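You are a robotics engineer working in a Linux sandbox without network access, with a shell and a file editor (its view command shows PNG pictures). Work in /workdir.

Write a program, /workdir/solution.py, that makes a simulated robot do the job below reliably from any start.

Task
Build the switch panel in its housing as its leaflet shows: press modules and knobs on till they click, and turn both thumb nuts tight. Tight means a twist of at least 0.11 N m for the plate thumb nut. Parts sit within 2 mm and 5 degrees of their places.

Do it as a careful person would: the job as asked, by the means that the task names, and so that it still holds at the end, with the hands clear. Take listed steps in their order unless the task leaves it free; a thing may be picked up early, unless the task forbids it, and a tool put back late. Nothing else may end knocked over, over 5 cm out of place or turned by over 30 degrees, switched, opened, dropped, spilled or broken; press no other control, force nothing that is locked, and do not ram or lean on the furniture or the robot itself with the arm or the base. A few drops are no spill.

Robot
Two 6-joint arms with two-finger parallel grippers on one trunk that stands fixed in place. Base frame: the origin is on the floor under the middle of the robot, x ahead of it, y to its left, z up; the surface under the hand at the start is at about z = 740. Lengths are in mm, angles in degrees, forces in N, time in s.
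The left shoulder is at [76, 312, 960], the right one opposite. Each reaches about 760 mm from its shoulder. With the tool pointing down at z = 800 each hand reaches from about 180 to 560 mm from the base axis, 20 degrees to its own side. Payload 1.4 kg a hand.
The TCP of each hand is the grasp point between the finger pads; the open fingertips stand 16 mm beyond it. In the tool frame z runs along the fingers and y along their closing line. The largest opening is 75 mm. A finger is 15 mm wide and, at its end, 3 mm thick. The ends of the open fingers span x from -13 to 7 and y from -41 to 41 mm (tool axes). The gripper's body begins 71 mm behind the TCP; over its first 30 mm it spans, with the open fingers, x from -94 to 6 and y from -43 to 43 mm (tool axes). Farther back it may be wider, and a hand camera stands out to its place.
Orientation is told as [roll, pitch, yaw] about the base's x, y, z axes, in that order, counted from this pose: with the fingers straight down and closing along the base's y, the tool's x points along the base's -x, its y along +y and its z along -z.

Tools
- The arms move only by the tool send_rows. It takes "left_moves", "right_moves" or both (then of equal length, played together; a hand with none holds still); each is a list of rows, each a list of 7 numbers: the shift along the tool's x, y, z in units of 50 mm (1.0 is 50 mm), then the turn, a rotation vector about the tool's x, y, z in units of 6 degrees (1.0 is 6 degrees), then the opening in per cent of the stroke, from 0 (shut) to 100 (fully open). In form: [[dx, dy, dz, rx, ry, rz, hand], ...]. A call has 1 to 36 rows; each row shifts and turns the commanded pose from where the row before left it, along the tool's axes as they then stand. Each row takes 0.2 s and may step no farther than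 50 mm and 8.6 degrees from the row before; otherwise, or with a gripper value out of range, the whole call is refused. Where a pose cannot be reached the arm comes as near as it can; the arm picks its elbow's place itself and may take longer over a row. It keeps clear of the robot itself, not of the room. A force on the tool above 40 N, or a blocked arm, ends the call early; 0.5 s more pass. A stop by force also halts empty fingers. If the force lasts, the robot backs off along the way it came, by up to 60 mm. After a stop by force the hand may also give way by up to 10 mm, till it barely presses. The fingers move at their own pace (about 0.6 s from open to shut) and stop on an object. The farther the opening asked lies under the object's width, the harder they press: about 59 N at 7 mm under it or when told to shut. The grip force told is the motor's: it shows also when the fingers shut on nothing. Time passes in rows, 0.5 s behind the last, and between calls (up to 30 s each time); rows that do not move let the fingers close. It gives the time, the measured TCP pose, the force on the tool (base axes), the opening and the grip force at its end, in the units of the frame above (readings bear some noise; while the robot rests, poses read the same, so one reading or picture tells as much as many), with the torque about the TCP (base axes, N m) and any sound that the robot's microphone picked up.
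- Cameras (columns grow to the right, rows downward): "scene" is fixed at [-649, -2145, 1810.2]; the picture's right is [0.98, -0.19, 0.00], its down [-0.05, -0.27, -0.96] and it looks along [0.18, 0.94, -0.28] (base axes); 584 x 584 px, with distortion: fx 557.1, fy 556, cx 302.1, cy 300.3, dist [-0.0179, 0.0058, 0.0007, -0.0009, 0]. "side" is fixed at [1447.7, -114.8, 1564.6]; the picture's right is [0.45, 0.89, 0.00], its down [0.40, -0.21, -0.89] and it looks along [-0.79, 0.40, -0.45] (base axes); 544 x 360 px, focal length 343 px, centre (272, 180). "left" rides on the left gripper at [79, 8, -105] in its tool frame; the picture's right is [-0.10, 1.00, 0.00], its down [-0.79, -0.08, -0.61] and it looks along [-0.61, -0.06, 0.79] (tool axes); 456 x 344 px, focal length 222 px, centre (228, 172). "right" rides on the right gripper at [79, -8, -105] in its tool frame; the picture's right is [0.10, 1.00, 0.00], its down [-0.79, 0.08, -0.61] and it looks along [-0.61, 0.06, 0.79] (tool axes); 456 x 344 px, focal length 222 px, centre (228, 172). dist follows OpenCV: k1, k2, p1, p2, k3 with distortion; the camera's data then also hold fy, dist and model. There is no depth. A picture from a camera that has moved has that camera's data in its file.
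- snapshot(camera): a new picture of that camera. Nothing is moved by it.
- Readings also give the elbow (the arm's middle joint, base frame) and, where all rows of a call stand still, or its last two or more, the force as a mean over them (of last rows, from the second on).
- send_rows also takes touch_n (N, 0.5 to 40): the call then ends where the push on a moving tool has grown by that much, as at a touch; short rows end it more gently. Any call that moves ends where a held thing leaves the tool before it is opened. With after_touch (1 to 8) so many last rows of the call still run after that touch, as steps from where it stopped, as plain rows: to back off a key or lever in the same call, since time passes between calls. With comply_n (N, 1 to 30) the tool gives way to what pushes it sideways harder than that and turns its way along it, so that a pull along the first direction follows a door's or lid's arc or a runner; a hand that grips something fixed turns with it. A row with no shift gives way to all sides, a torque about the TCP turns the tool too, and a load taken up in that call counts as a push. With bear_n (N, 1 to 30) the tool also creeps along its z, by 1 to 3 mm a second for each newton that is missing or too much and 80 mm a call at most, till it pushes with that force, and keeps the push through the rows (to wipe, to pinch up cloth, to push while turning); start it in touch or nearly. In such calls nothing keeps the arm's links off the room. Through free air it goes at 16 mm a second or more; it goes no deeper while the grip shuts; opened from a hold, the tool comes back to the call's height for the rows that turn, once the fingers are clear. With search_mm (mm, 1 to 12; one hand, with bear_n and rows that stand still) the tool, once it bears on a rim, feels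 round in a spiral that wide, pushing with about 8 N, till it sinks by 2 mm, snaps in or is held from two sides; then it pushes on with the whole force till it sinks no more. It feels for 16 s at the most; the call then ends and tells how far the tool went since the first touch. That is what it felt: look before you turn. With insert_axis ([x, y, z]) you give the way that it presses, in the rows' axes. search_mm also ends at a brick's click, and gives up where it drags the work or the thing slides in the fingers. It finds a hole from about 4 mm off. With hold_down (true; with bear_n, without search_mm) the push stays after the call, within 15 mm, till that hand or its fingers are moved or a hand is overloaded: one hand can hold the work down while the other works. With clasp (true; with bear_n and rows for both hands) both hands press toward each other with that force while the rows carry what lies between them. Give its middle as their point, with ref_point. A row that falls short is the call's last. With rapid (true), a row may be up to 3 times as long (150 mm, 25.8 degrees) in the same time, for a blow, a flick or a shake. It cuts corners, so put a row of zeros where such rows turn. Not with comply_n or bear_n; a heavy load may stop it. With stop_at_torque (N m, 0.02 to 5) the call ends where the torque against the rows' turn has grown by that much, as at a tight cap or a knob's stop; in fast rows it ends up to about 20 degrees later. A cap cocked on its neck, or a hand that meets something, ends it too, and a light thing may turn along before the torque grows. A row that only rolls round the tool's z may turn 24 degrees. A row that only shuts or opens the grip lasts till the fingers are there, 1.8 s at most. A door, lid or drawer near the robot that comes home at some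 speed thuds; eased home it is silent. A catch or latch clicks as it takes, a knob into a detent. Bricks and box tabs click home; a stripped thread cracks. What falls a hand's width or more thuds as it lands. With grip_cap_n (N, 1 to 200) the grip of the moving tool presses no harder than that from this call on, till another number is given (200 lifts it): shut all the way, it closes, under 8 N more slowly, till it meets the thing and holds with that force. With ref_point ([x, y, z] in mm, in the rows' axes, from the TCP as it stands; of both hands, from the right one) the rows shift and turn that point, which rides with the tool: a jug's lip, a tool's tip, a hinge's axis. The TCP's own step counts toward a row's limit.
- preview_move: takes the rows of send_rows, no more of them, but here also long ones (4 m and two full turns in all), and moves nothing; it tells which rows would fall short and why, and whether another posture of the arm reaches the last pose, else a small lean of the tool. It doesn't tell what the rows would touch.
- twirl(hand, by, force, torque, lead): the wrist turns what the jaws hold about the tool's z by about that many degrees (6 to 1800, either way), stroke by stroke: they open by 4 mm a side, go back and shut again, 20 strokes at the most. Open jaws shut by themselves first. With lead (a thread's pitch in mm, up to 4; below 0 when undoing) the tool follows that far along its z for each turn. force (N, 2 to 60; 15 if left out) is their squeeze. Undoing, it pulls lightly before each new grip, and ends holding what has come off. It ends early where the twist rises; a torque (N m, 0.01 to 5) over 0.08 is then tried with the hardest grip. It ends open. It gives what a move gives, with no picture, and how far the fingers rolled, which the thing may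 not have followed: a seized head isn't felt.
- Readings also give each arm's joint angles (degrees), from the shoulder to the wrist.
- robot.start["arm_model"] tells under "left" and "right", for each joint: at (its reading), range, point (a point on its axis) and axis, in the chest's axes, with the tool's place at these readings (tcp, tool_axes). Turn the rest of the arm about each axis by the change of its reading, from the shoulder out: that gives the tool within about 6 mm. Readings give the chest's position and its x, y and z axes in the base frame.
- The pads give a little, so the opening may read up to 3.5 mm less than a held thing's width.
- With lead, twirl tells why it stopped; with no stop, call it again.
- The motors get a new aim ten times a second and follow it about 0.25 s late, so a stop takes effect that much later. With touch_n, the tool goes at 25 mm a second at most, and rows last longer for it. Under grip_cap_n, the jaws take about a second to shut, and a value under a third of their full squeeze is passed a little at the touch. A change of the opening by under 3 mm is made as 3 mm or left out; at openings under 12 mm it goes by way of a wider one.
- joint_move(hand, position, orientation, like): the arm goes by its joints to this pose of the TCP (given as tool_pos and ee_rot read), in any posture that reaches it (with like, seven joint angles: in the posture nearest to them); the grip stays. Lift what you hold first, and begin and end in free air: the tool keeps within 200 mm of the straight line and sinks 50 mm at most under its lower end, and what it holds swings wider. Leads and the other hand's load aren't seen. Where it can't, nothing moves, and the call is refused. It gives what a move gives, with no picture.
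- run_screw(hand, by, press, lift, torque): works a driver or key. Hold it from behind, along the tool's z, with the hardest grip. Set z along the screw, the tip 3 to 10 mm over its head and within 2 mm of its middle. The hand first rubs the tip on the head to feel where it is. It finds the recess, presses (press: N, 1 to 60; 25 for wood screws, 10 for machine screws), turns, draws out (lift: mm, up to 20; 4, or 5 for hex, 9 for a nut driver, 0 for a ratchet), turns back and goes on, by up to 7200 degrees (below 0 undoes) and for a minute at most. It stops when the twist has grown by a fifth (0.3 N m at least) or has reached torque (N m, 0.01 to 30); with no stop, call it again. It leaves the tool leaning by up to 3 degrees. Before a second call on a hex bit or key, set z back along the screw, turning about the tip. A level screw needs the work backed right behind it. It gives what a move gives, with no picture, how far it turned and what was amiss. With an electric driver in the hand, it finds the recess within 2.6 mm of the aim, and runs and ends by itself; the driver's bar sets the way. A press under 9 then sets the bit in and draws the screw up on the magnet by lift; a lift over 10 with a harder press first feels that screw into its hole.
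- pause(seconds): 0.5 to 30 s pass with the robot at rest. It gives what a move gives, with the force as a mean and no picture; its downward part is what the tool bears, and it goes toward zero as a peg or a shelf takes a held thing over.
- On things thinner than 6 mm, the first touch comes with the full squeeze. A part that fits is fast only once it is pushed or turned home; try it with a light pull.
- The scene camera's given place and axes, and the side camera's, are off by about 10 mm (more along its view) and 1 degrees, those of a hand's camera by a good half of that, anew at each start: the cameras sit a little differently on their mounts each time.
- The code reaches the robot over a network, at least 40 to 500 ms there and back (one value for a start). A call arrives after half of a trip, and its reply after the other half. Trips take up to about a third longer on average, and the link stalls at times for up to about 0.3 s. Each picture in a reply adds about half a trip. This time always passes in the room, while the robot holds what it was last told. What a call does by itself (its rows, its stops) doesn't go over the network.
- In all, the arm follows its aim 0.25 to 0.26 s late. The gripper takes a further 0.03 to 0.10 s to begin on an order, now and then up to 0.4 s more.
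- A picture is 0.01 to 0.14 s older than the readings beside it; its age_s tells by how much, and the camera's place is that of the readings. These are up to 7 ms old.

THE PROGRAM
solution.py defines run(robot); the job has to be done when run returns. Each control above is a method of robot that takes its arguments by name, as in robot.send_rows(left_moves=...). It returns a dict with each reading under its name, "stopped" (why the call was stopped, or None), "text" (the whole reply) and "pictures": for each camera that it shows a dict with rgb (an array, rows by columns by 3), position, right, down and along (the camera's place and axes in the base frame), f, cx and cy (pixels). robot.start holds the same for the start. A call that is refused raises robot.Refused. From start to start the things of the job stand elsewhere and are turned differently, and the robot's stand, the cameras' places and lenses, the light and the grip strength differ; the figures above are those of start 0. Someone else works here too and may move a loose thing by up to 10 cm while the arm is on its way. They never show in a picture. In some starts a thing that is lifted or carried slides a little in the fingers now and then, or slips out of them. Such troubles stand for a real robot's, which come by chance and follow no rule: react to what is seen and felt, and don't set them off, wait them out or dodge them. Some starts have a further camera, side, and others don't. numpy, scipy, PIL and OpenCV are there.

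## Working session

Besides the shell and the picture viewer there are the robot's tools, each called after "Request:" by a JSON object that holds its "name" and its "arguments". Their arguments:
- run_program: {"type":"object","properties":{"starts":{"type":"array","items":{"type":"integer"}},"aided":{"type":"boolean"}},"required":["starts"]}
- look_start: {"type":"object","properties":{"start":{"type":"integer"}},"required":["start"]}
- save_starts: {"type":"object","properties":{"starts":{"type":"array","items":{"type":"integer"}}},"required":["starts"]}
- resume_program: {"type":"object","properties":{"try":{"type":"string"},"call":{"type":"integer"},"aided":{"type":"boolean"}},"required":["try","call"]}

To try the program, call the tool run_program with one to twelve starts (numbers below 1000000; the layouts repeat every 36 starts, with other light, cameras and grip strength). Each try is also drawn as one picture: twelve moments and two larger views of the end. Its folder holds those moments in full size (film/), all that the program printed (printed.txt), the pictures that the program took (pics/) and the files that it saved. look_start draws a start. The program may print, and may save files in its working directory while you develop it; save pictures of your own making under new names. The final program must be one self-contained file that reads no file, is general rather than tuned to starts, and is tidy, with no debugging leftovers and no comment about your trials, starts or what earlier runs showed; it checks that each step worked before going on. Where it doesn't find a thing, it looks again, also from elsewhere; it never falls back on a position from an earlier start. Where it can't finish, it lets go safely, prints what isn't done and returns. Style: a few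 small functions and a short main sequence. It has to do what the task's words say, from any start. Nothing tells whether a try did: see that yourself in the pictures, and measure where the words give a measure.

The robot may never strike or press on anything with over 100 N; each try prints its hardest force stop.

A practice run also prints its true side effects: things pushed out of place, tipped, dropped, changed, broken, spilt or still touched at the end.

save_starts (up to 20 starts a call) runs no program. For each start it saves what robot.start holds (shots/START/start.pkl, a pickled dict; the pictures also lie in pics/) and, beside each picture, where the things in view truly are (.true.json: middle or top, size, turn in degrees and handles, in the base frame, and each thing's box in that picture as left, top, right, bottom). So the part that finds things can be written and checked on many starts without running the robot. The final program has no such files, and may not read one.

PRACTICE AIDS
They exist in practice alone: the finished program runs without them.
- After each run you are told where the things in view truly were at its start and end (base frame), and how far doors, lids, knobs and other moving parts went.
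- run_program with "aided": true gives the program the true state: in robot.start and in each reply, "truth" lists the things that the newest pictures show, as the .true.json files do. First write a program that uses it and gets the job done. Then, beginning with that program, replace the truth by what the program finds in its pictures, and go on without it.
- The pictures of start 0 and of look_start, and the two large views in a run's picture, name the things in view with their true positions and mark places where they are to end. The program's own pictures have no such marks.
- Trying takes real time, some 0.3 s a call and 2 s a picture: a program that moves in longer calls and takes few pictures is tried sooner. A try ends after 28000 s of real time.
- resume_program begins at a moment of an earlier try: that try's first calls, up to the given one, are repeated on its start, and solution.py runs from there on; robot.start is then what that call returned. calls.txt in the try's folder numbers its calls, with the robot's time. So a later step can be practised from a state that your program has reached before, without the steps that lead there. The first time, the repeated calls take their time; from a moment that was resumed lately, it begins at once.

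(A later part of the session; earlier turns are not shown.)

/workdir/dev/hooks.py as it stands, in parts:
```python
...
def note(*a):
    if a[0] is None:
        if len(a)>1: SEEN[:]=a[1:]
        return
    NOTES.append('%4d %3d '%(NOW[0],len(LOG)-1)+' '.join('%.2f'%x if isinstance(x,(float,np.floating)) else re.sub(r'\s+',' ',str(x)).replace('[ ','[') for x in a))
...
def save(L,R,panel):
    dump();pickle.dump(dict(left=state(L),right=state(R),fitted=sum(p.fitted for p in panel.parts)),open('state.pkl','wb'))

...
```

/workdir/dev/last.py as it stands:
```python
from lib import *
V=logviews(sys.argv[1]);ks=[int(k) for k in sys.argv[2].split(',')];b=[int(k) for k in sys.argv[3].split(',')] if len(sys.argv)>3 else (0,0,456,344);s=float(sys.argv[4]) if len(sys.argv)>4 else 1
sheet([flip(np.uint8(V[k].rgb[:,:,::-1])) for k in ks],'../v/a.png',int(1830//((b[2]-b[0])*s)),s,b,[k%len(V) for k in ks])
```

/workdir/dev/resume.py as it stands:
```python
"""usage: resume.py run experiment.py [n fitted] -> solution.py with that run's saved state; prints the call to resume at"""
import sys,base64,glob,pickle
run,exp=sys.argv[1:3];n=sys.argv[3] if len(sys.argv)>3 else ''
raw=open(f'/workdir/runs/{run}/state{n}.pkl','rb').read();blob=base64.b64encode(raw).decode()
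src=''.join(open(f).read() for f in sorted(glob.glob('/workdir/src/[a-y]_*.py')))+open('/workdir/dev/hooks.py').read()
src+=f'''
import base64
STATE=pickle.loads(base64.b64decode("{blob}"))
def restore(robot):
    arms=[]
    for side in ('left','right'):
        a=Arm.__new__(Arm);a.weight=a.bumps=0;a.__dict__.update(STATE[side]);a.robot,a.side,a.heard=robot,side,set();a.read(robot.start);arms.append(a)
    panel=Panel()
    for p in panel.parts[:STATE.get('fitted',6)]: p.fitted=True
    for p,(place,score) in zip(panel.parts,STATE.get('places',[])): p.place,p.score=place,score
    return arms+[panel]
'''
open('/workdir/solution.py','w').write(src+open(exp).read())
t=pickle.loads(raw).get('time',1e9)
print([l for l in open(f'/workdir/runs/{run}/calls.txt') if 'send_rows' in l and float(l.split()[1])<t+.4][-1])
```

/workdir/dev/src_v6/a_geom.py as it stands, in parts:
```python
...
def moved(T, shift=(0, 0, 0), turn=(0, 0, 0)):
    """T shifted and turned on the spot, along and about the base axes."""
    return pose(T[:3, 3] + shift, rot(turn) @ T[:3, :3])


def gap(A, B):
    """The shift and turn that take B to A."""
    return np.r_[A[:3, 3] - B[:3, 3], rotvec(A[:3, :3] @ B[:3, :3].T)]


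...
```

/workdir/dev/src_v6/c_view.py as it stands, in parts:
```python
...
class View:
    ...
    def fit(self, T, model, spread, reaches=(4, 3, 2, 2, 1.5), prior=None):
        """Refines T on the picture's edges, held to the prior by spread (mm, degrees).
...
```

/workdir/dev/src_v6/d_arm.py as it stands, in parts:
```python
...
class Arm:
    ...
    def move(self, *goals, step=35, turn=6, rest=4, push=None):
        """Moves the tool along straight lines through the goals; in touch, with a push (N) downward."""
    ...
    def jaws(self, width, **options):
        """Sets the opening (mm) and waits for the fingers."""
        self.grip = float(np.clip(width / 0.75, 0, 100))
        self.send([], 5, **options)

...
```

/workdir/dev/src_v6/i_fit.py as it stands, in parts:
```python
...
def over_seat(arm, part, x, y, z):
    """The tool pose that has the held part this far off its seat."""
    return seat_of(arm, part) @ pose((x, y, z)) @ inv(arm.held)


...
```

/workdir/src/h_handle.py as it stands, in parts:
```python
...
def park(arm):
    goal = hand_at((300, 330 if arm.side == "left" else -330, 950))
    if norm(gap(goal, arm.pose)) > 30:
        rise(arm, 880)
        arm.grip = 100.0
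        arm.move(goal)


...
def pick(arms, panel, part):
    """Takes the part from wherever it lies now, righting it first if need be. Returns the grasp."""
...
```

```bash
cd /workdir/dev; grep -v "stroke\|^ *[0-9]* *[0-9]*  *\[" ../runs/042_start2048/notes.txt | cut -c1-170 | head -50; echo; grep -n "tight\|is_down\|axis" ../runs/041_start2021/notes.txt | cut -c1-150; grep -B14 "tight" ../runs/041_start2021/notes.txt | cut -c1-130; grep -B12 -A14 STOP ../runs/041_start2046/notes.txt | cut -c1-170
```

```text
   0  -1 ===== thumb nut
1499   0 spot 40 -0.29 [0.2 2. 1.3 -0.3 -0. 0.2] 0.35
1549  14 survey thumb nut 0.06 [-132.5 -59.8 -30.4] 58.56 89.65
1558  15 survey thumb nut 0.09 [-131.9 -58. -28.8] 60.17 89.65
1645  26 righting right 17 89.65 60.17 lean 55.00 -> [360.8 -326.2 741. ] 10.00 -5.00
1656  27 spot 40 0.22 [-1.5 -1.4 3.8 -0. 0. 0. ] 89.65
1673  28 spot 23 0.15 [0.1 -1.1 -0.2 0. -0. -3.8] 89.65
1682  28 down 1 [-0.1 0.5 2.1 0. -0.5 -0.2] tilt 55.00
1683  29 spot 8 0.12 [-1.2 -0.4 -1. -0. 0. -0.4] 89.65
1687  29 settle 2
1689  29 shut right 16.80
1710  30 spot 40 0.18 [-0.9 -1.4 0.5 0. 0.1 -0.3] 0.35
1715  31 spot 23 0.24 [2.8 -0.1 -3.1 0. 0. 0. ] 0.35
1725  31 down 1 [-0.2 0.3 2.1 0.5 0.5 0.2] tilt 32.00
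1726  32 spot 8 0.12 [1.7 -0.6 -1.4 -0. 0. -0.1] 0.35
1735  32 settle 2
1737  32 shut right 16.40
1744  33 measure 0.90 [0.1 -0. 0.1 -0. 0.1 0. ] 0.76 [1.1 0.8 -1.1 0.2 -0.1 0.3] off [-4.1 -2. 16.8 0.2 1.1 -0.1]
1753  34 measure 0.94 [-0.1 -0.1 0. -0. 0.1 0. ] 0.72 [0.2 0.1 1.6 0.4 -0.1 0. ] off [0.3 -0.2 14.1 0.3 0.1 0. ]
1753  34 settled -1.00 0.00 4 0 [0.3 -0.2 14.1 0.3 0.1 0. ]
1755  34  landed [-2.1 -0.2 -2.4 0.3 0.8 0. ]
1757  34  peck [-3.4 -0.1 -6.5 0.3 1.3 0. ]
1757  35 measure 0.94 [-0.1 -0.1 0.1 0.1 -0.1 -0. ] 0.66 [-0.2 -1.1 -2.5 0.2 -0.1 -0.2] off [-2.6 0.7 6. 0.5 1.1 0.1]
1757  35  axis 0.75 4.56
2296  35  tight [1.2 1.3 1.5 1.3 1.5 3.6 2.1 4.5]
2302  36 is_down 0.87 0.72 [0.1 -0.4 -0.5 0.3 -0.1 -0.2]
2302  36  axis 0.71 -0.44
2308  36 ===== yellow knob
2312  37 spot 40 0.13 [4.2 2.3 1.4 -0.4 -0.2 0.2] 0.27
2314  38 spot 23 0.17 [-1.3 -0.7 0.5 -0. -0. -0.1] 0.27
2320  38 down 1 [-0. 1. 2.3 0.1 0.4 0.3] tilt 32.00
2321  39 spot 8 0.17 [-0.7 0. 0.2 -0. 0. 0. ] 0.27
2323  39 settle 1
2325  39 shut right 22.40
2331  40 measure 1.00 [0.3 0.2 0.5 0. -0. 0. ] 0.77 [-0.3 0.1 -0.1 0.2 -0.5 -0.1] off [-2.3 -0.5 24.3 -0.1 0.8 -0. ]
2334  41 measure 0.88 [0.1 0.1 -0.1 0. -0. -0. ] 0.79 [-0.6 0.3 -0.2 0.1 0. 0. ] off [2.5 -0.4 18.2 0. -0.5 -0. ]
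2338  41 settled 0.70 0.00 0 2 [2. 0.1 17.6 0.3 -0.5 -0.5]
2339  41  landed [-1.4 0.2 0.9 0.4 0.3 -0.5]
2341  41  peck [-1.2 0.1 -9. 0.4 0.6 -0.5]
2341  42 measure 0.88 [0.1 -0.2 -0. -0. -0. 0. ] 0.76 [-0.2 -0.6 -0.6 0.2 -0. 0. ] off [-0.4 0.3 2. 0.3 0.7 -0.5]
2341  42  axis 0.33 1.74
2343  42  press 8 [-0.5 -0.3 2.9 0.2 0. -0.3] [7.5 6.3 0.9] set()
2345  42  press 13 [-1.5 -0.1 1.5 0.1 -0.3 -0.2] [7.5 4.7 6.4] set()
2347  42  press 18 [-3.3 -0.2 -0. 0. 0.2 -0. ] [2.9 2.7 9.5] set()
2349  42  press 23 [-4.9 -0.3 -2.6 0. 0.5 0. ] [3.7 2.5 14.1] {'snap'}
2355  42 pressed -2.60 [0.3 -0.1 1.8 0.1 -0.1 0. ] {'snap'}
2360  42 ===== blue knob
2369  43 spot 40 0.22 [-0.9 -4.2 8.1 0.2 0.1 -0.3] 0.25
2371  44 spot 23 0.28 [-0.7 1.1 1. -0. 0. 0. ] 0.25
2379  44 down 2 [0.4 -0.3 2.4 0.2 0.6 -0. ] tilt 35.00

251: 918  72  axis 0.30 3.96
304:1449  72  tight [1.9 1.5 1.6 2.2 1.5 3.4 2.4 3.5]
305:1457  73 is_down 0.88 0.78 [1.2 -0.5 0.7 -0.1 -0.2 0. ]
306:1457  73  axis 0.51 -0.75
320:1498  79  axis 0.81 4.26
375:2057  79  tight [1.5 2.9 2.9 3.4 1.5 3. 2.9 3.9]
376:2064  80 is_down 0.92 0.72 [-0.1 -0.4 0.3 0.3 -0. -0.1]
377:2064  80  axis 0.88 -0.30
391:2108  86  axis 0.53 5.09
412:2174  92  axis 0.44 4.79
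432:2242  98  axis 0.32 2.06
1313  72  stroke 30 17.60 [-0.9 1.4 -1.9 0.5 0.3 0.4] [1.5 0.6 0.7] [-0.2 -0.2 -0.1]
1314  72   [1. 1.4 2. 1.9]
1333  72  stroke 30 16.80 [-0.7 0.8 -1.5 0.6 0.4 0.3] [1.5 0.6 0.7] [-0.2 -0.2 -0.1]
1334  72   [1.2 1. 1.3 1.6]
1352  72  stroke 30 16.90 [-1.1 1.2 -1.4 0.6 0.4 0.8] [1.5 0.6 0.7] [-0.2 -0.2 -0.1]
1354  72   [1.6 1. 1.5 1.9]
1372  72  stroke 30 17.60 [-0.8 0.7 -1. 0.4 0.4 0.4] [1.5 0.6 0.7] [-0.2 -0.2 -0.1]
1373  72   [1.2 0.9 1.8 1.8]
1392  72  stroke 30 17.80 [-0.7 0.6 -1.3 0.5 0.3 0.5] [1.5 0.6 0.7] [-0.2 -0.2 -0.1]
1393  72   [1.5 1.4 1.6 1.9]
1411  72  stroke 30 16.80 [-1.1 1. -1.7 0.6 -0. 0.6] [1.5 0.6 0.7] [-0.2 -0.2 -0.1]
1412  72   [1.6 1. 1.6 1.9]
1430  72  stroke 30 16.80 [-1.5 1.8 -2.1 0.5 0.3 0.6] [1.5 0.6 0.7] [-0.2 -0.2 -0.1]
1431  72   [1.9 1.5 1.6 2.2]
1449  72  tight [1.9 1.5 1.6 2.2 1.5 3.4 2.4 3.5]
--
1920  79  stroke 30 16.80 [-0.8 -1.2 1.3 -0.3 0.4 0.3] [1.5 0.7 0.9] [-0.2 -0.4 -0. ]
1921  79   [1.4 1.3 1.3 1.7]
1941  79  stroke 30 16.80 [-0.7 -1.3 0.2 -0.2 0.2 0.4] [1.6 0.7 1. ] [-0.1 -0.4 0. ]
1942  79   [1.5 1.2 1.3 1.9]
1961  79  stroke 30 16.90 [-0.3 -1.5 -0.6 -0.2 0.3 0.1] [1.6 0.7 1. ] [-0.1 -0.4 0. ]
1962  79   [1.3 1.2 1.5 1.6]
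1980  79  stroke 30 17.20 [-3. -0.8 -1.1 -0.3 0.6 0.3] [1.6 0.7 1. ] [-0.1 -0.4 0. ]
1982  79   [1.5 1.6 1.9 1.9]
2000  79  stroke 30 17.80 [-1.9 -1.2 -1.2 -0.3 0.4 0.3] [1.6 0.7 1. ] [-0.1 -0.4 0. ]
2002  79   [1.3 1. 1.3 2.1]
2020  79  stroke 30 16.60 [2. -1.9 -0.8 -0.6 -0.1 0.4] [1.6 0.7 1. ] [-0.1 -0.4 0. ]
2021  79   [1.5 3. 2.5 1.5]
2040  79  stroke 37 16.80 [0.7 -1.7 -0.7 -0.4 -0.2 -0. ] [1.6 0.7 1. ] [-0.1 -0.4 0. ]
2041  79   [2.9 2.9 3.4 1.5]
2057  79  tight [1.5 2.9 2.9 3.4 1.5 3. 2.9 3.9]
 412  56 spot 23 0.38 [-0.8 -0.4 -0.6 -0. 0. -0.3] 0.09
 419  56 down 2 [0.3 -0.3 2.3 0. 0.3 0.1] tilt 32.00
 422  57 spot 8 0.36 [-1. -0.3 -0. 0. 0. -0.3] 0.09
 422  57 settle 0
 424  57 shut left 20.00
 430  58 measure 0.84 [-1.4 0.5 0.2 -0.1 0.1 -0.1] 0.87 [1.5 2.3 -0.2 -0. -0. 0.1] off [-5.9 3.3 33.9 0.2 1. -0.1]
 434  59 measure 0.77 [0.1 0.1 0.2 0.2 -0. 0. ] 0.82 [0.5 0. 0.1 -0. -0.1 0.1] off [1.5 -1. 30.6 -0.1 0.1 -0.2]
 441  59 settled 0.50 0.00 2 5 [1.9 -0.9 29.5 -0.2 -0. 0.3]
 443  59  landed [1.3 -0.5 0.3 -0. 0.3 0.3]
 444  59  stir 0 [-0.8 0.4 -7.4 0.3 0.9 0.3]
 447  59  press 8 [-0.3 0.2 7.8 0. 0.3 0. ] [-0.1 -1.3 10.4] set()
 448  59  press 13 [-1.2 -0.1 5. -0.1 -0. -0.2] [-0.8 -0.5 14.3] set()
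 450  59 STOP stopped in row 5 (left hand): the force on the tool passed its limit at 40 N (the readings are from after the  [-1.4 1.5 2.5]
 450  59   ['heard: snap']
 450  59  press 18 [-0.2 -1. 0.5 -0.1 -0.2 -0.2] [-1.4 1.5 2.5] {'snap'}
 454  59 pressed 0.49 [-0.1 -1. 1.2 -0.2 -0.3 -0.2] {'snap'}
 458  59 ===== cover plate
 471  60 rehearse 0.78 [1.9 -3.1 0.5 0.2 0.2 -0.3] [1.6 0.5 2.4 0.5 0.3 -0.1]
 471  61 rehearse 0.76 [0. 0. -0.1 0.2 0.2 -0. ] [1.6 0.5 2.3 0.5 0.3 -0.1]
 476  62 spot 40 0.28 [-1.2 2.7 1.7 -0.2 -0.2 0.5] 0.30
 482  63 spot 23 0.26 [-0.2 -1.8 -1.4 -0. 0. -0.3] 0.30
 490  64 spot 9 0.25 [-0.3 -0.4 -0.4 -0. 0. -0.1] 0.30
 496  64 down 0 [0.1 0.3 2.3 -0.6 0.1 -0.2] tilt 35.00
 498  65 spot 8 0.25 [-0.1 0. -0.4 0. -0. 0.1] 0.30
 507  65 settle 2
 509  65 shut right 69.50
 515  66 measure 0.91 [0. 0.2 0.8 -0.2 0.1 -0.1] off [-1.8 -4. 19.7 -0.8 1.1 -0.2]
```

```bash
cd /workdir/dev; cat hooks.py | head -80; cat > m5.py <<'E'
def drop(arms,panel,part,f):
    g=pick(arms,panel,part);arm=g.arm
    goal=over_seat(arm,part,-25,0,part.rim+40);d=gap(goal,arm.pose)
    arm.move(moved(arm.pose,d[:3]*f-[0,0,rng.uniform(0,70)*(f<.3)],d[3:]*f))
    arm.held,arm.weight=None,0;arm.grip=min(100.,(part.size+6)/.75)
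    arm.move(moved(arm.pose,rng.normal(size=3)*[6,6,0]+[0,0,10],rng.normal(size=3)*3));arm.jaws(75)
    part.score,part.dropped=0,True
    note('DROPPED',part.name,f,(inv(arm.housing)@arm.pose)[:3,3])
def run(robot):
    global rng
    *arms,panel=restore(robot)
    rng=np.random.default_rng(SEED)
    try:
        for part in panel.parts:
            if not part.fitted:
                try:
                    drop(arms,panel,part,rng.choice([0,0,0.2,0.6,0.9]))
                    fit(arms, panel, part)
                except Failed as p:
                    note('FAILED',p)
    finally:
        save(*arms, panel)
    for arm in arms:
        park(arm)
SEED=1
E
python resume.py 041_start2030 m5.py 7
```

```text
import pickle
np.set_printoptions(precision=1,suppress=True,linewidth=200)
LOG=[];NOTES=[];SENDS=[];NOW=[0,0]
def dump():
    pickle.dump(LOG,open('log.pkl','wb'));pickle.dump(SENDS,open('sends.pkl','wb'));open('notes.txt','w').write('\n'.join(NOTES)+'\n')
SEEN=[];NUDGES=[]
def note(*a):
    if a[0] is None:
        if len(a)>1: SEEN[:]=a[1:]
        return
    NOTES.append('%4d %3d '%(NOW[0],len(LOG)-1)+' '.join('%.2f'%x if isinstance(x,(float,np.floating)) else re.sub(r'\s+',' ',str(x)).replace('[ ','[') for x in a))
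def P(x,y,z,yaw=0,lean=0): return hand_at((x,y,z),yaw,lean)
_look=Arm.look
def look(self,tag=''):
    v=_look(self);LOG.append(dict(tag=tag,side=self.side,rgb=np.uint8(v.rgb),cam=v.cam,mount=self.mount,width=self.width,link=self.link.copy(),offset=self.offset.copy(),housing=self.housing,held=self.held,time=self.reply['time']));return v
Arm.look=look
_send=Arm.send
def send(self,aims,rest=2,*a,**o):
    q0,a0=self.q.copy(),self.aim.copy();r=_send(self,aims,rest,*a,**o);NOW[0]=self.reply['time']
    SENDS.append(dict(side=self.side,q0=q0,a0=a0,aims=aims,rest=rest,q=self.q.copy(),heading=self.heading.copy(),band=self.band.copy(),centre=self.centre.copy(),force=self.force,moment=self.moment,time=NOW[0],width=self.width))
    if not r: note('STOP',str(self.reply['stopped'])[:110],self.force)
    if 'out of reach' in self.reply['text']: note('REACH')
    h=re.findall('heard: .*',self.reply['text'])
    if h: note('   ',h)
    return r
Arm.send=send
_settle,_nudge=Arm.settle,Arm.nudge
def nudge(self,*a): NUDGES[-1]+=1;return _nudge(self,*a)
def settle(self,*a,**k):
    NUDGES.append(0);_settle(self,*a,**k)
    if NUDGES[-1]==k.get('tries',12): NUDGES[-1]=99
Arm.settle,Arm.nudge=settle,nudge
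def truth(robot,name):
    T=robot.snapshot(camera='side' if 'side' in robot.start['pictures'] else 'scene').get('truth',[])
    return [(t['centre'],t['yaw'],t['tilt'],t['foot_top_z']) for t in T if t['name'].startswith(name)]
def sound(arm): return [l for l in arm.reply['text'].split('\n') if not l.startswith(('left','right','time','chest'))]
def state(arm): return {k:getattr(arm,k) for k in ('offset','link','band','centre','heading','grip','aim','command','mount','told_mount','housing','held','weight','zero','points','axes','home','limits')}
def save(L,R,panel):
    dump();pickle.dump(dict(left=state(L),right=state(R),fitted=sum(p.fitted for p in panel.parts)),open('state.pkl','wb'))

def checkpoint(arms,panel):
    n=sum(p.fitted for p in panel.parts)
    pickle.dump(dict(left=state(arms[0]),right=state(arms[1]),fitted=n,time=NOW[0],places=[(p.place,p.score) for p in panel.parts]),open('state%d.pkl'%n,'wb'))
364 701.8 s send_rows
```

Request:
{"name": "resume_program", "arguments": {"try": "041_start2030", "call": 364}}

```text
start 2030: the program ran to its end; ended at 3882 s after 1428 calls; force stops 2, the hardest at 50 N; side effects: none; picture: runs/043_start2030/film.png
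truly, at the start (base frame, mm): brass cover plate middle [590.0, -185.0, 760.0], turned -90.0 degrees; black dimmer module middle [658.0, 244.0, 764.0], turned -61.0 degrees; white switch module middle [444.0, 314.0, 760.0], turned -62.0 degrees; blue dimmer module middle [451.0, 171.0, 764.0], turned -125.0 degrees; red switch module middle [647.0, 328.0, 760.0], turned -124.0 degrees; yellow dimmer module middle [582.0, 165.0, 764.0], turned -103.0 degrees; green switch module middle [428.0, 238.0, 760.0], turned -62.0 degrees; plate thumb nut middle [418.0, -24.0, 755.0], turned -90.0 degrees; plate thumb nut middle [424.0, -72.0, 755.0], turned -88.0 degrees; black dimmer knob middle [425.0, -110.0, 756.0], turned -90.0 degrees; blue dimmer knob middle [425.0, -162.0, 756.0], turned -90.0 degrees; yellow dimmer knob middle [425.0, -214.0, 756.0], turned -90.0 degrees; water pipe leaflet middle [420.0, 696.0, 873.0], turned 180.0 degrees
truly, at the end (base frame, mm): brass cover plate middle [561.0, 29.0, 792.0], turned -90.0 degrees; black dimmer module middle [594.0, 61.0, 783.0], turned -90.0 degrees; white switch module middle [594.0, 30.0, 779.0], turned -90.0 degrees; blue dimmer module middle [594.0, -1.0, 783.0], turned -90.0 degrees; red switch module middle [526.0, 61.0, 779.0], turned -90.0 degrees; yellow dimmer module middle [526.0, 30.0, 783.0], turned -90.0 degrees; green switch module middle [526.0, -1.0, 779.0], turned -90.0 degrees; plate thumb nut middle [356.0, 195.0, 749.0], turned -110.0 degrees; plate thumb nut middle [560.0, 90.0, 794.0], turned -84.0 degrees; black dimmer knob middle [512.0, -246.0, 752.0], turned 24.0 degrees; blue dimmer knob middle [366.0, -210.0, 749.0], turned -133.0 degrees; yellow dimmer knob middle [526.0,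 30.0, 806.0], turned -63.0 degrees; copper lock lever middle [415.0, -530.0, 757.0], turned -90.0 degrees; black lock lever middle [470.0, -530.0, 757.0], turned -90.0 degrees; brass lock lever middle [525.0, -530.0, 757.0], turned -90.0 degrees; water pipe leaflet middle [420.0, 696.0, 873.0], turned 180.0 degrees
```

```bash
cd /workdir/dev; grep -v "stroke\|^ *[0-9]* *[0-9]*  *\[\| press \|settle \|landed\| peck " ../runs/043_start2030/notes.txt | cut -c1-125 | awk 'NR<=150'
```

```text
 710   0 spot 40 0.17 [0.3 0.2 3.5 0.1 0.3 0. ] 0.34
 713   1 spot 23 0.23 [-1.3 1.1 0.9 0. 0. -0. ] 0.34
 719   1 down 1 [-0.2 -0.2 1.9 0.1 0.3 -0.1] tilt 32.00
 719   2 spot 8 0.26 [0.3 -0.9 -1.7 -0. 0. -0.1] 0.34
 723   2 shut left 17.70
 732   2 DROPPED thumb nut 0.20 [-123.1 -36.1 31.7]
 732   2 ===== thumb nut
 740   3 survey thumb nut 0.26 [-139.8 -101.9 -34.6] -59.75 0.20
 872  16 spot 40 0.16 [0.7 -1.6 4.5 -0.2 0.4 -0.1] 0.34
 886  17 spot 23 0.19 [0. 0.5 0.7 -0. 0. 0. ] 0.34
 905  17 down 1 [0.9 -0.5 1.2 0.5 -0.2 0.1] tilt 32.00
 905  18 spot 8 0.19 [0.2 0.3 -0.8 -0. -0. 0. ] 0.34
 922  18 shut left 17.70
 929  19 measure 0.96 [-0.2 -0. -1.3 -0.1 -0. -0. ] 0.73 [0.6 -2.2 -1.2 -0.3 -0. -0.3] off [-3.8 4.4 27.3 0.7 -0. 0.3]
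 933  20 measure 0.93 [0.1 -0.1 -0.1 -0.1 -0. 0. ] 0.70 [-0.1 0.1 -0.2 -0.2 -0.1 -0. ] off [1.5 0.6 18.8 -0.4 -0.6 -0.1]
 935  20 settled -1.00 0.00 1 1 [-0. 0.3 14.7 -0.6 -0.3 0.2]
 938  21 measure 0.80 [0.6 -0.1 -0.3 0. 0. -0. ] 0.68 [-2.2 1.2 -0.6 0.2 -0. 0.1] off [1.9 0.3 10.3 -1. 0.2 0.2]
 938  21  axis 0.45 11.39
 942  22 measure 0.88 [-0. -0.2 -0. -0. 0. -0. ] 0.63 [0.1 -0.3 -0.2 -0.3 -0.1 -0. ] off [-1.6 0.3 17. -0.4 -0.3 0.2]
 944  22 settled -2.60 0.00 1 1 [-1.2 0.3 14.4 -0.4 -0.4 0.1]
 947  23 measure 0.88 [-0.1 0.1 0.1 -0. -0.1 0. ] 0.70 [-2.5 0.5 -0.1 -0.1 0.2 -0. ] off [-1.4 0.9 5.4 -0.6 0.2 0.2]
 947  23  axis 0.78 4.55
1487  23  tight [1.7 1.3 2.4 2.7 0.9 4.5 1.6 4.4]
1493  24 is_down 0.84 0.65 [0.1 0.7 2.6 -0.2 -0.3 0.1]
1493  24  axis 0.69 -0.56
1507  25 spot 40 -0.42 [-4. -2.7 0.2 0. -0.2 0. ] 0.20
1516  27 survey thumb nut 0.03 [-99. -52.3 -42.1] 0.26 0.20
1519  28 survey thumb nut 0.10 [-103.3 -51.6 -40.5] 0.26 0.20
1522  29 survey thumb nut 0.13 [-99.3 -54.9 -41.3] 0.26 0.20
1526  30 spot 40 -0.01 [-8.7 -5.2 8.4 -0. 0. 0. ] 0.20
1535  32 survey thumb nut 0.04 [-99.6 -53.4 -40.8] 0.26 0.20
1542  34 survey thumb nut 0.08 [-99.3 -53.8 -42.2] 0.26 0.20
1631  49 survey thumb nut 0.09 [-101.5 -53.4 -30.1] -119.73 179.80
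1639  50 survey thumb nut 0.10 [-100.1 -49.1 -28.8] -179.77 179.65
1682  56 righting left 17 179.65 0.23 lean 50.00 -> [346.7 195.7 751.8] 100.00 -20.00
1689  57 spot 40 0.16 [1.8 -5.5 2.8 0. 0. -0.4] 179.65
1694  58 spot 23 0.16 [0.2 -0.3 -0.1 -0. -0. -0. ] 179.65
1705  58 down 1 [-0.3 0.4 2. 0.1 -0.1 0. ] tilt 50.00
1707  59 spot 8 -0.09 [13.4 -8.2 -16.9 -114. -139.3 -0. ] 0.35
1718  60 survey black knob 0.21 [-137.4 -142.6 -41.6] 0.20 0.35
1724  62 survey yellow knob 0.18 [-137.3 -242.3 -35.8] 0.20 0.35
1724  62 survey blue knob 0.28 [-135.8 -196.1 -39.7] 0.20 0.35
1730  63 survey yellow knob 0.19 [-136.7 -244.5 -37. ] 0.26 0.20
1730  63 survey black knob 0.24 [-136. -139.4 -38.7] 0.26 0.20
1741  65 survey thumb nut 0.04 [-95.6 -49.7 -30.4] -59.78 179.80
1752  66 survey thumb nut 0.05 [-100. -51.6 -27. ] -59.64 179.80
1778  69 survey thumb nut 0.06 [-102. -53.9 -29.8] 36.26 179.80
1824  76 righting left 17 179.80 36.26 lean 45.00 -> [346.6 195.8 752.9] 105.15 -19.49
1832  77 spot 40 0.18 [3. -0.2 4.4 0.5 -0.2 0.2] 179.65
1837  78 spot 23 0.18 [0.3 0.8 -0.6 0. 0. 0.1] 179.65
1843  78 down 1 [-0.5 0.3 1.3 0.2 -0. 0.1] tilt 44.86
1843  79 spot 8 0.11 [1. -0.6 -0.9 -0. -0. 0. ] 179.65
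1858  79 shut left 16.50
1877  79 righting left 17 89.86 -19.24 lean 50.00 -> [344.3 196.6 741.6] 15.18 -20.00
1882  80 spot 40 -0.11 [3.9 -1.1 -0.2 0.1 0.2 -0.2] 89.68
1889  81 survey thumb nut 0.02 [-204.4 165.8 -34.2] -19.95 89.68
1955  93 righting left 17 89.68 -19.95 lean 50.00 -> [341.3 197.7 741. ] 10.00 -20.00
1964  94 spot 40 0.01 [1.3 -0.6 3.1 0. 0. 2.7] 89.69
1968  95 spot 23 0.07 [-2.4 -0.2 0.5 -0. -0. -0.7] 89.68
1976  95 down 1 [1.3 -1. 4.2 -0.4 -0.9 -0.1] tilt 50.00
1977  96 spot 8 -0.12 [0.7 0.5 -1.2 0. 0. -0.2] 89.68
1984  97 survey thumb nut 0.00 [-204.6 166.5 -32.4] -17.87 89.68
2043 108 survey thumb nut 0.05 [79.3 42.8 -34.3] -54.36 89.82
2049 109 NOGRASP [79.3 42.8 -34.3] 89.82
2055 110 survey black knob 0.21 [-137.1 -140.7 -41.2] 0.20 0.35
2061 112 survey yellow knob 0.13 [-138.1 -239.1 -34.7] 0.20 0.35
2061 112 survey blue knob 0.24 [-136.1 -194.9 -39.6] 0.20 0.35
2067 113 survey yellow knob 0.19 [-136.1 -245.7 -37.4] 0.26 0.20
2067 113 survey blue knob 0.28 [-134.8 -193.3 -39.8] 0.26 0.20
2067 113 survey black knob 0.24 [-135.7 -140.4 -38.6] 0.26 0.20
2073 114 survey thumb nut 0.02 [-204.1 165.9 -33.1] -20.58 89.68
2134 125 survey thumb nut 0.03 [75.9 35.6 -41.3] 12.25 0.20
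2138 126 NOGRASP [75.9 35.6 -41.3] 0.20
2145 127 survey thumb nut 0.00 [-204.1 166.2 -33. ] -19.40 89.68
2211 139 righting left 17 89.68 -19.40 lean 10.00 -> [354.7 192.8 749.5] 90.00 -20.00
2219 140 spot 40 0.04 [-1.6 -1.3 1. -0. -0. -0.7] 89.68
2223 141 spot 23 0.10 [-0.4 -0.4 1. -0. -0. -0. ] 89.68
2231 141 down 1 [1. -0.4 1. 0.2 0.6 0. ] tilt 10.00
2231 142 spot 8 0.08 [0.5 -0.3 -2. 0. 0. -0.1] 89.68
2238 142 shut left 16.50
2251 142 righting left 17 89.68 -20.06 lean 45.00 -> [343.5 196.9 741.6] 15.00 -20.00
2256 143 spot 40 0.03 [1.1 1.5 4. -0. -0. -2.1] 89.67
2260 144 spot 23 0.11 [-2.2 -1. -0.8 0. 0. 0.2] 89.67
2267 144 down 1 [-0. -0.7 2.8 0.2 0.4 -0.1] tilt 45.00
2270 145 spot 8 -0.06 [-0.2 0.1 -1.1 -0. -0. 1.1] 89.68
2317 154 survey thumb nut 0.10 [165.7 -188.9 -32.9] -89.37 90.10
2338 158 NOGRASP [165.7 -188.9 -32.9] 90.10
2362 163 survey thumb nut 0.01 [21.9 -8.3 -2.4] -59.74 0.23
2373 165 survey thumb nut 0.02 [-200.2 165.9 -33.4] -19.52 89.68
2400 171 righting left 17 89.68 -19.52 lean 50.00 -> [344.3 196.6 741.6] 15.00 -20.00
2408 172 spot 40 0.08 [0.2 -2.3 2.5 0. 0. 0.7] 89.68
2411 173 spot 23 0.14 [-2.7 1.2 0.4 -0. -0. -0.1] 89.68
2419 173 down 1 [1.2 -1.1 2.8 0.1 -0.3 -0.3] tilt 50.00
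2422 174 spot 8 -0.02 [-0.4 0.2 -0.9 -0. -0. 0.4] 89.68
2428 175 survey black knob 0.13 [-138.4 -142.4 -40.6] 0.20 0.35
2434 177 survey yellow knob 0.14 [-137.3 -240.9 -35.1] 0.20 0.35
2434 177 survey blue knob 0.28 [-136. -195.1 -39.2] 0.20 0.35
2441 178 survey yellow knob 0.24 [-136.6 -245.5 -37.6] 0.26 0.20
2441 178 survey black knob 0.21 [-135.2 -140.1 -40.2] 0.26 0.20
2487 187 survey thumb nut 0.06 [165. -189.8 -32.1] 88.86 90.09
2510 191 NOGRASP [165. -189.8 -32.1] 90.09
2518 193 survey thumb nut 0.02 [165.4 -189.1 -32.5] -89.10 90.10
2542 197 survey thumb nut 0.03 [-210.5 169.2 -49.4] -59.68 0.20
2576 204 NOGRASP [-210.5 169.2 -49.4] 0.20
2576 204 FAILED the thumb nut could not be picked up
2585 205 spot 40 0.20 [1.3 1.9 2. -0. -0. 0.2] 0.20
2587 206 spot 23 0.20 [-0.3 1.2 0.3 0. 0. 0.2] 0.20
2593 206 down 1 [0.8 0.7 2.1 -0. 0.6 0.1] tilt 32.00
2594 207 spot 8 0.16 [-0.5 -0.1 -0.2 -0. 0. -0. ] 0.20
2600 207 shut right 22.30
2609 207 DROPPED yellow knob 0.60 [-91.4 -104.2 95.9]
2609 207 ===== yellow knob
2612 208 survey yellow knob 0.28 [-84.3 -103.1 -35.3] 13.33 90.15
2663 220 righting right 23 90.15 13.33 lean 50.00 -> [359.5 -299.9 742.1] 10.00 0.00
2671 221 spot 40 0.24 [-2.2 -0.4 -8. -31.4 84.6 11.4] 0.20
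2685 222 spot 40 0.26 [-0.9 -4. 1.3 0.2 -0.5 -0.4] 0.35
2691 223 spot 23 0.26 [-1.7 -0.6 0.3 0. -0. -0.2] 0.35
2700 223 down 1 [-0.8 1. 3.1 0.5 0.6 -0. ] tilt 32.00
2702 224 spot 8 0.26 [0.1 0.8 0.2 -0. 0. 0.1] 0.35
2716 224 shut left 22.60
2721 225 measure 0.91 [-0.1 -0.1 -0.8 -0. -0. 0. ] 0.84 [-0.3 -1.9 -1.7 -0.6 -0.2 -0.3] off [2.7 1.8 30.4 0.4 -0.9 -0. ]
2727 226 measure 0.85 [-0.1 0.2 -0. -0. -0. 0. ] 0.82 [0.2 0. 0.4 -0.7 -0.3 0.1] off [2. 0.3 18.5 -0. -0.3 -0. ]
2732 226 settled 0.70 0.00 2 3 [2.2 0.1 15.5 -0.1 -0.3 0.1]
2735 227 measure 0.76 [0.1 -0.1 0.1 -0. -0. 0. ] 0.73 [-0.8 0.6 -0.8 -0.3 0. 0. ] off [-1. 0.1 2.5 -0.5 1. 0.1]
2735 227  axis 0.04 1.87
2750 227 pressed -4.48 [-1.3 0.5 1.2 0.1 -0.5 -0.2] {'snap'}
2758 228 spot 40 0.28 [2.6 0.3 5.7 0.3 -0.3 0.2] 0.73
2761 229 spot 23 0.28 [-1.9 0.5 0.9 0. -0. -0.1] 0.73
2768 229 down 2 [-0.7 0.6 -1.5 0.4 0.1 0.1] tilt 35.00
2768 230 spot 8 0.28 [-0.7 0.5 0.2 0. 0. -0. ] 0.73
2770 230 shut left 22.60
2779 230 DROPPED blue knob 0.20 [-111.4 -156.8 87. ]
2779 230 ===== blue knob
2787 231 survey blue knob 0.28 [-93. -160. -34.5] -8.42 89.81
2833 243 righting right 23 89.81 -8.42 lean 10.00 -> [352.9 -248.2 752. ] 90.00 10.00
2841 244 spot 40 0.26 [16.3 -1.5 0.8 0. -0. -179.2] 90.19
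2845 244 righting right 23 90.19 -7.63 lean 50.00 -> [356.7 -247.6 742.1] 10.00 10.00
2849 245 spot 40 0.19 [0.4 1.1 1.5 0. 0. 0.7] 90.19
2854 246 spot 23 0.23 [1.6 -0.6 -0. 0. 0. -2.2] 90.19
2862 246 down 1 [0. 0. 2.1 -0. -0. -0.1] tilt 50.00
2864 247 spot 8 0.05 [2.6 -0.4 0.5 -0. -0. 0.3] 90.19
2870 247 shut right 22.60
2898 248 spot 40 0.24 [4.6 -4.2 4.7 0.7 -0.6 0.2] 0.73
2900 248 STOP None [-5.4 11.8 0.3]
2900 248 REACH
2905 249 spot 40 0.26 [0.7 -0.6 1.2 0. 0. 0. ] 0.73
2907 249 STOP None [-6.5 10.9 1.1]
2907 249 REACH
2911 250 spot 40 0.24 [1.2 1.4 0.1 0. -0. 0.2] 0.73
2914 250 STOP None [-6.2 10.4 -0.1]
```

```bash
cd /workdir/dev; grep -v "stroke\|^ *[0-9]* *[0-9]*  *\[\| press \|settle \|landed\| peck " ../runs/043_start2030/notes.txt | cut -c1-125 | awk 'NR>150' | grep -v "REACH\|STOP None" | head -90; python last.py 043_start2030 56,58,59,80,95,96,145,174 
```

```text
2921 251 survey black knob 0.17 [-138. -139.4 -40.9] 0.39 0.73
2976 260 survey thumb nut 0.01 [-211.2 146.9 -34.8] 78.45 90.06
2981 261 survey blue knob 0.07 [-211.9 -273. -28.9] 36.50 179.80
3023 273 righting right 23 179.80 36.50 lean 10.00 -> [362.4 -246.6 757. ] 180.00 10.00
3030 274 spot 40 0.28 [1.9 0.4 0.7 0. 0. 0. ] 179.80
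3033 275 spot 23 0.26 [0.8 0.5 -0.4 -0. 0. 0.1] 179.80
3040 275 down 1 [0.1 0.1 1.6 -0.1 0.6 0.3] tilt 10.00
3040 276 spot 8 0.23 [-0.7 -0.1 0.7 -0. -0. -0. ] 179.80
3046 276 shut right 22.60
3059 276 righting right 23 179.80 10.20 lean 30.00 -> [362.1 -246.6 753.4] 95.00 10.00
3064 277 spot 40 0.28 [-4.4 0. -15.8 -31.9 177.1 0. ] 0.20
3076 278 spot 40 0.28 [3.5 -6.4 5.1 0.6 -0.6 0. ] 0.73
3083 279 spot 40 0.22 [1.6 -0.7 1.7 0. -0. 0.1] 0.73
3092 280 survey black knob 0.21 [-138.5 -139.6 -40.4] 0.39 0.73
3155 290 survey blue knob 0.07 [-211.9 -273.6 -28.8] 144.29 179.80
3197 302 righting right 23 179.80 144.29 lean 10.00 -> [362.4 -246.6 757. ] 180.00 10.00
3204 303 spot 40 0.28 [2.3 0.6 -0.1 -0. 0. 0. ] 179.80
3207 304 spot 23 0.28 [0.5 0.5 -14.8 -31.6 177.2 -0. ] 0.20
3211 304 righting right 23 0.20 84.25 lean 10.00 -> [435.6 -233.6 740. ] 0.00 10.00
3214 305 spot 40 0.28 [-0.6 -0.1 -0. 0. -0. -0. ] 0.20
3218 306 spot 23 0.28 [-0. 0. 0.6 -0. 0. 0. ] 0.20
3225 306 down 1 [0. 0.5 1.6 -0.2 0.6 -0. ] tilt 10.00
3225 307 spot 8 0.18 [0.2 0.3 -1. -0. -0. 0. ] 0.20
3232 307 shut right 22.60
3251 308 spot 40 0.26 [1.7 -1.1 1.8 0. 0. -0.2] 0.20
3254 309 spot 23 0.23 [-0.4 -1.9 15.8 30.1 -177.5 0. ] 179.80
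3257 309 righting right 23 179.80 0.20 lean 55.00 -> [364. -246.3 753.4] 95.00 10.00
3261 310 spot 40 0.28 [-0.5 -0.7 0.4 0. -0. -0.1] 179.80
3264 311 spot 23 0.25 [-0.1 0.3 -0.1 -0. -0. 0. ] 179.80
3271 311 down 1 [0.6 -0.7 3. 0.1 -0.4 0.1] tilt 55.00
3274 312 spot 8 0.24 [0.1 -0.3 -0.2 0. 0. -0.1] 179.80
3295 312 shut right 26.70
3296 312 STOP stopped in row 3 (right hand): the force on the tool passed its limit at 50 N (the readings are from after the 
3329 312 righting right 23 90.15 10.36 lean 50.00 -> [354.9 -247.9 742.1] 10.00 10.00
3333 313 spot 40 0.26 [13.3 35.5 9.2 20.1 -87.8 4.4] 179.80
3336 313 FAILED the blue knob could not be picked up
3346 314 spot 40 0.28 [4. -3.7 6.1 -0. 0. 0.1] 0.73
3348 315 spot 23 0.28 [-0.9 1.2 1.3 -0. -0. 0. ] 0.73
3357 315 down 3 [-0.7 1.6 2.5 1.2 0.4 -0.2] tilt 32.00
3373 316 spot 8 0.28 [-0.8 0.5 0.8 -0. 0. -0. ] 0.73
3386 316 shut left 22.90
3395 316 DROPPED black knob 0.00 [-142. -145.4 49.5]
3395 316 ===== black knob
3407 318 survey black knob 0.20 [-43.7 -276.1 -30.6] -67.95 90.16
3414 320 survey black knob 0.24 [-44.9 -276.5 -28.2] -68.50 90.16
3447 329 righting left 23 90.16 -68.50 lean 55.00 -> [360.8 300.1 741.2] 5.88 -0.16
3454 330 spot 40 0.28 [3.2 -9.3 -1.4 0.8 0.5 0.6] 89.27
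3458 331 spot 23 0.22 [6.3 1.6 3.9 -0. -0. -1.3] 89.27
3468 331 STOP stopped in row 3 (left hand): the force on the tool passed its limit at 40 N (the readings are from after the  
3469 331 down 3 [-5.5 5.3 6.7 -1. -0.8 -0.1] tilt 54.12
3491 332 spot 8 -0.72 [-0. 0. 0. -0. -0. -0.] 89.27
3506 334 survey black knob 0.14 [-42. -280.8 -33.1] -54.39 90.18
3547 345 righting left 23 90.18 -54.39 lean 55.00 -> [359.1 300.1 741.2] 5.89 0.06
3554 346 spot 40 0.22 [0.4 -7.1 3.8 0.8 0.5 1.1] 89.29
3558 347 spot 23 0.17 [-1.2 0.7 0.9 0. 0. -7.1] 89.28
3569 347 down 2 [0.4 -0.8 7.8 -0.7 -0.1 -0.4] tilt 54.11
3571 347 righting left 23 89.28 -60.32 lean 55.00 -> [360.7 300.1 741. ] 5.00 -0.00
3574 348 spot 40 0.16 [1.8 1.1 1.6 -0. -0. 2. ] 89.28
3578 349 spot 23 0.20 [-1.4 -1. -1.8 0. 0. 4.8] 89.29
3590 349 down 3 [-0. 0.2 7.1 0.3 0.6 -0. ] tilt 55.00
3598 350 survey thumb nut 0.00 [-201.2 167.6 -30. ] -17.94 89.52
3606 352 survey blue knob 0.28 [-196.1 -239.6 -29. ] 144.40 179.27
3612 353 survey thumb nut 0.02 [-201.2 168.8 -31.5] -19.80 89.50
3650 359 survey thumb nut 0.09 [80.2 38. -43.9] 12.27 0.20
3658 361 survey black knob 0.06 [-42. -280.3 -33.1] -53.83 90.18
3697 372 righting right 23 90.18 -53.83 lean 10.00 -> [374.2 -327.4 752. ] 90.00 -5.00
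3706 373 spot 40 0.28 [-2.4 -2.9 0.8 -0. -0. 1.4] 90.18
3709 374 spot 23 0.28 [0.2 0.1 -0.5 0. 0. -1.9] 90.18
3719 374 down 2 [2.3 -0.6 7.1 -0.1 -0.4 -0.1] tilt 10.00
3721 374 righting right 23 90.18 -54.31 lean 10.00 -> [374.2 -327.4 752. ] 90.00 -5.00
3724 375 spot 40 0.28 [0.3 -2. 1.3 -0. -0. 1.2] 90.18
3728 376 spot 23 0.28 [0.2 2.5 -1.5 0. 0. -0.9] 90.18
3736 376 down 1 [3.4 0.9 7.6 -0.2 -0.4 0.1] tilt 10.00
3738 376 righting right 23 90.18 -54.04 lean 10.00 -> [374.2 -327.4 752. ] 90.00 -5.00
3742 377 spot 40 0.28 [-0.2 -1.8 0.9 -0. -0. 0.2] 90.18
3745 378 spot 23 0.28 [0.1 1.9 -1.4 0. 0. -0.6] 90.18
3753 378 down 1 [1.9 0.2 7.9 0.2 -0.6 -0.2] tilt 10.00
3756 378 righting right 23 90.18 -54.38 lean 10.00 -> [374.2 -327.4 752. ] 90.00 -5.00
3759 379 spot 40 0.28 [0.4 -2. 1. -0. -0. 1. ] 90.18
3763 380 spot 23 0.28 [-0.1 1.2 -0.7 -0. -0. 0.1] 90.18
3771 380 down 1 [2.1 1.2 7.6 0. -0.4 0.3] tilt 10.00
3773 380 righting right 23 90.18 -53.23 lean 10.00 -> [374.2 -327.4 752. ] 90.00 -5.00
3776 381 spot 40 0.28 [-0.2 -1.1 1.2 0. 0. 0. ] 90.18
3780 382 spot 23 0.28 [-0.2 0.9 -0.6 0. 0. -1.8] 90.18
3788 382 down 1 [2.6 -0. 7.2 0.1 -0.3 -0.1] tilt 10.00
3790 382 righting right 23 90.18 -55.01 lean 10.00 -> [374.2 -327.4 752. ] 90.00 -5.00
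3794 383 spot 40 0.28 [-3.6 4. -7.7 39.2 84.9 47.5] 0.20
3797 383 righting right 23 0.20 -11.73 lean 10.00 -> [440. -333.2 740. ] 0.00 -5.00
3802 384 spot 40 0.24 [2.5 -2.7 10.7 -38.3 -85.2 -46.6] 90.18
3806 384 righting right 23 90.18 -53.89 lean 10.00 -> [374.2 -327.4 752. ] 90.00 -5.00
```

View /workdir/v/a.png

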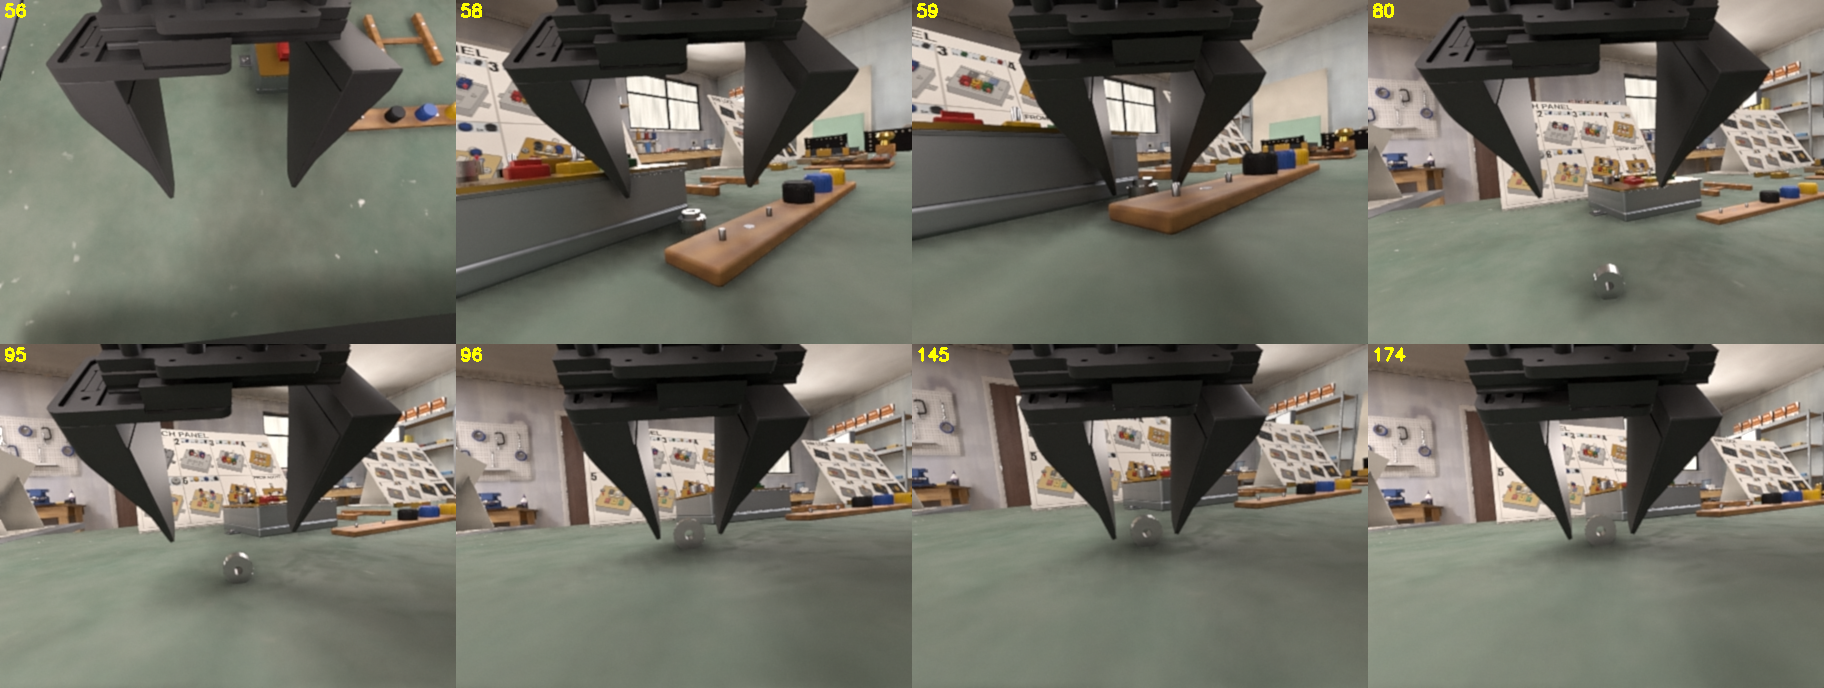

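```bash
cd /workdir/dev; python last.py 043_start2030 220,221,243,244,246,247,248,274,275,277,304,305,306,308,309,311,312,313,330,331,374,376,383,384 120,130,336,344 1.05
```

```text
(no output)
```

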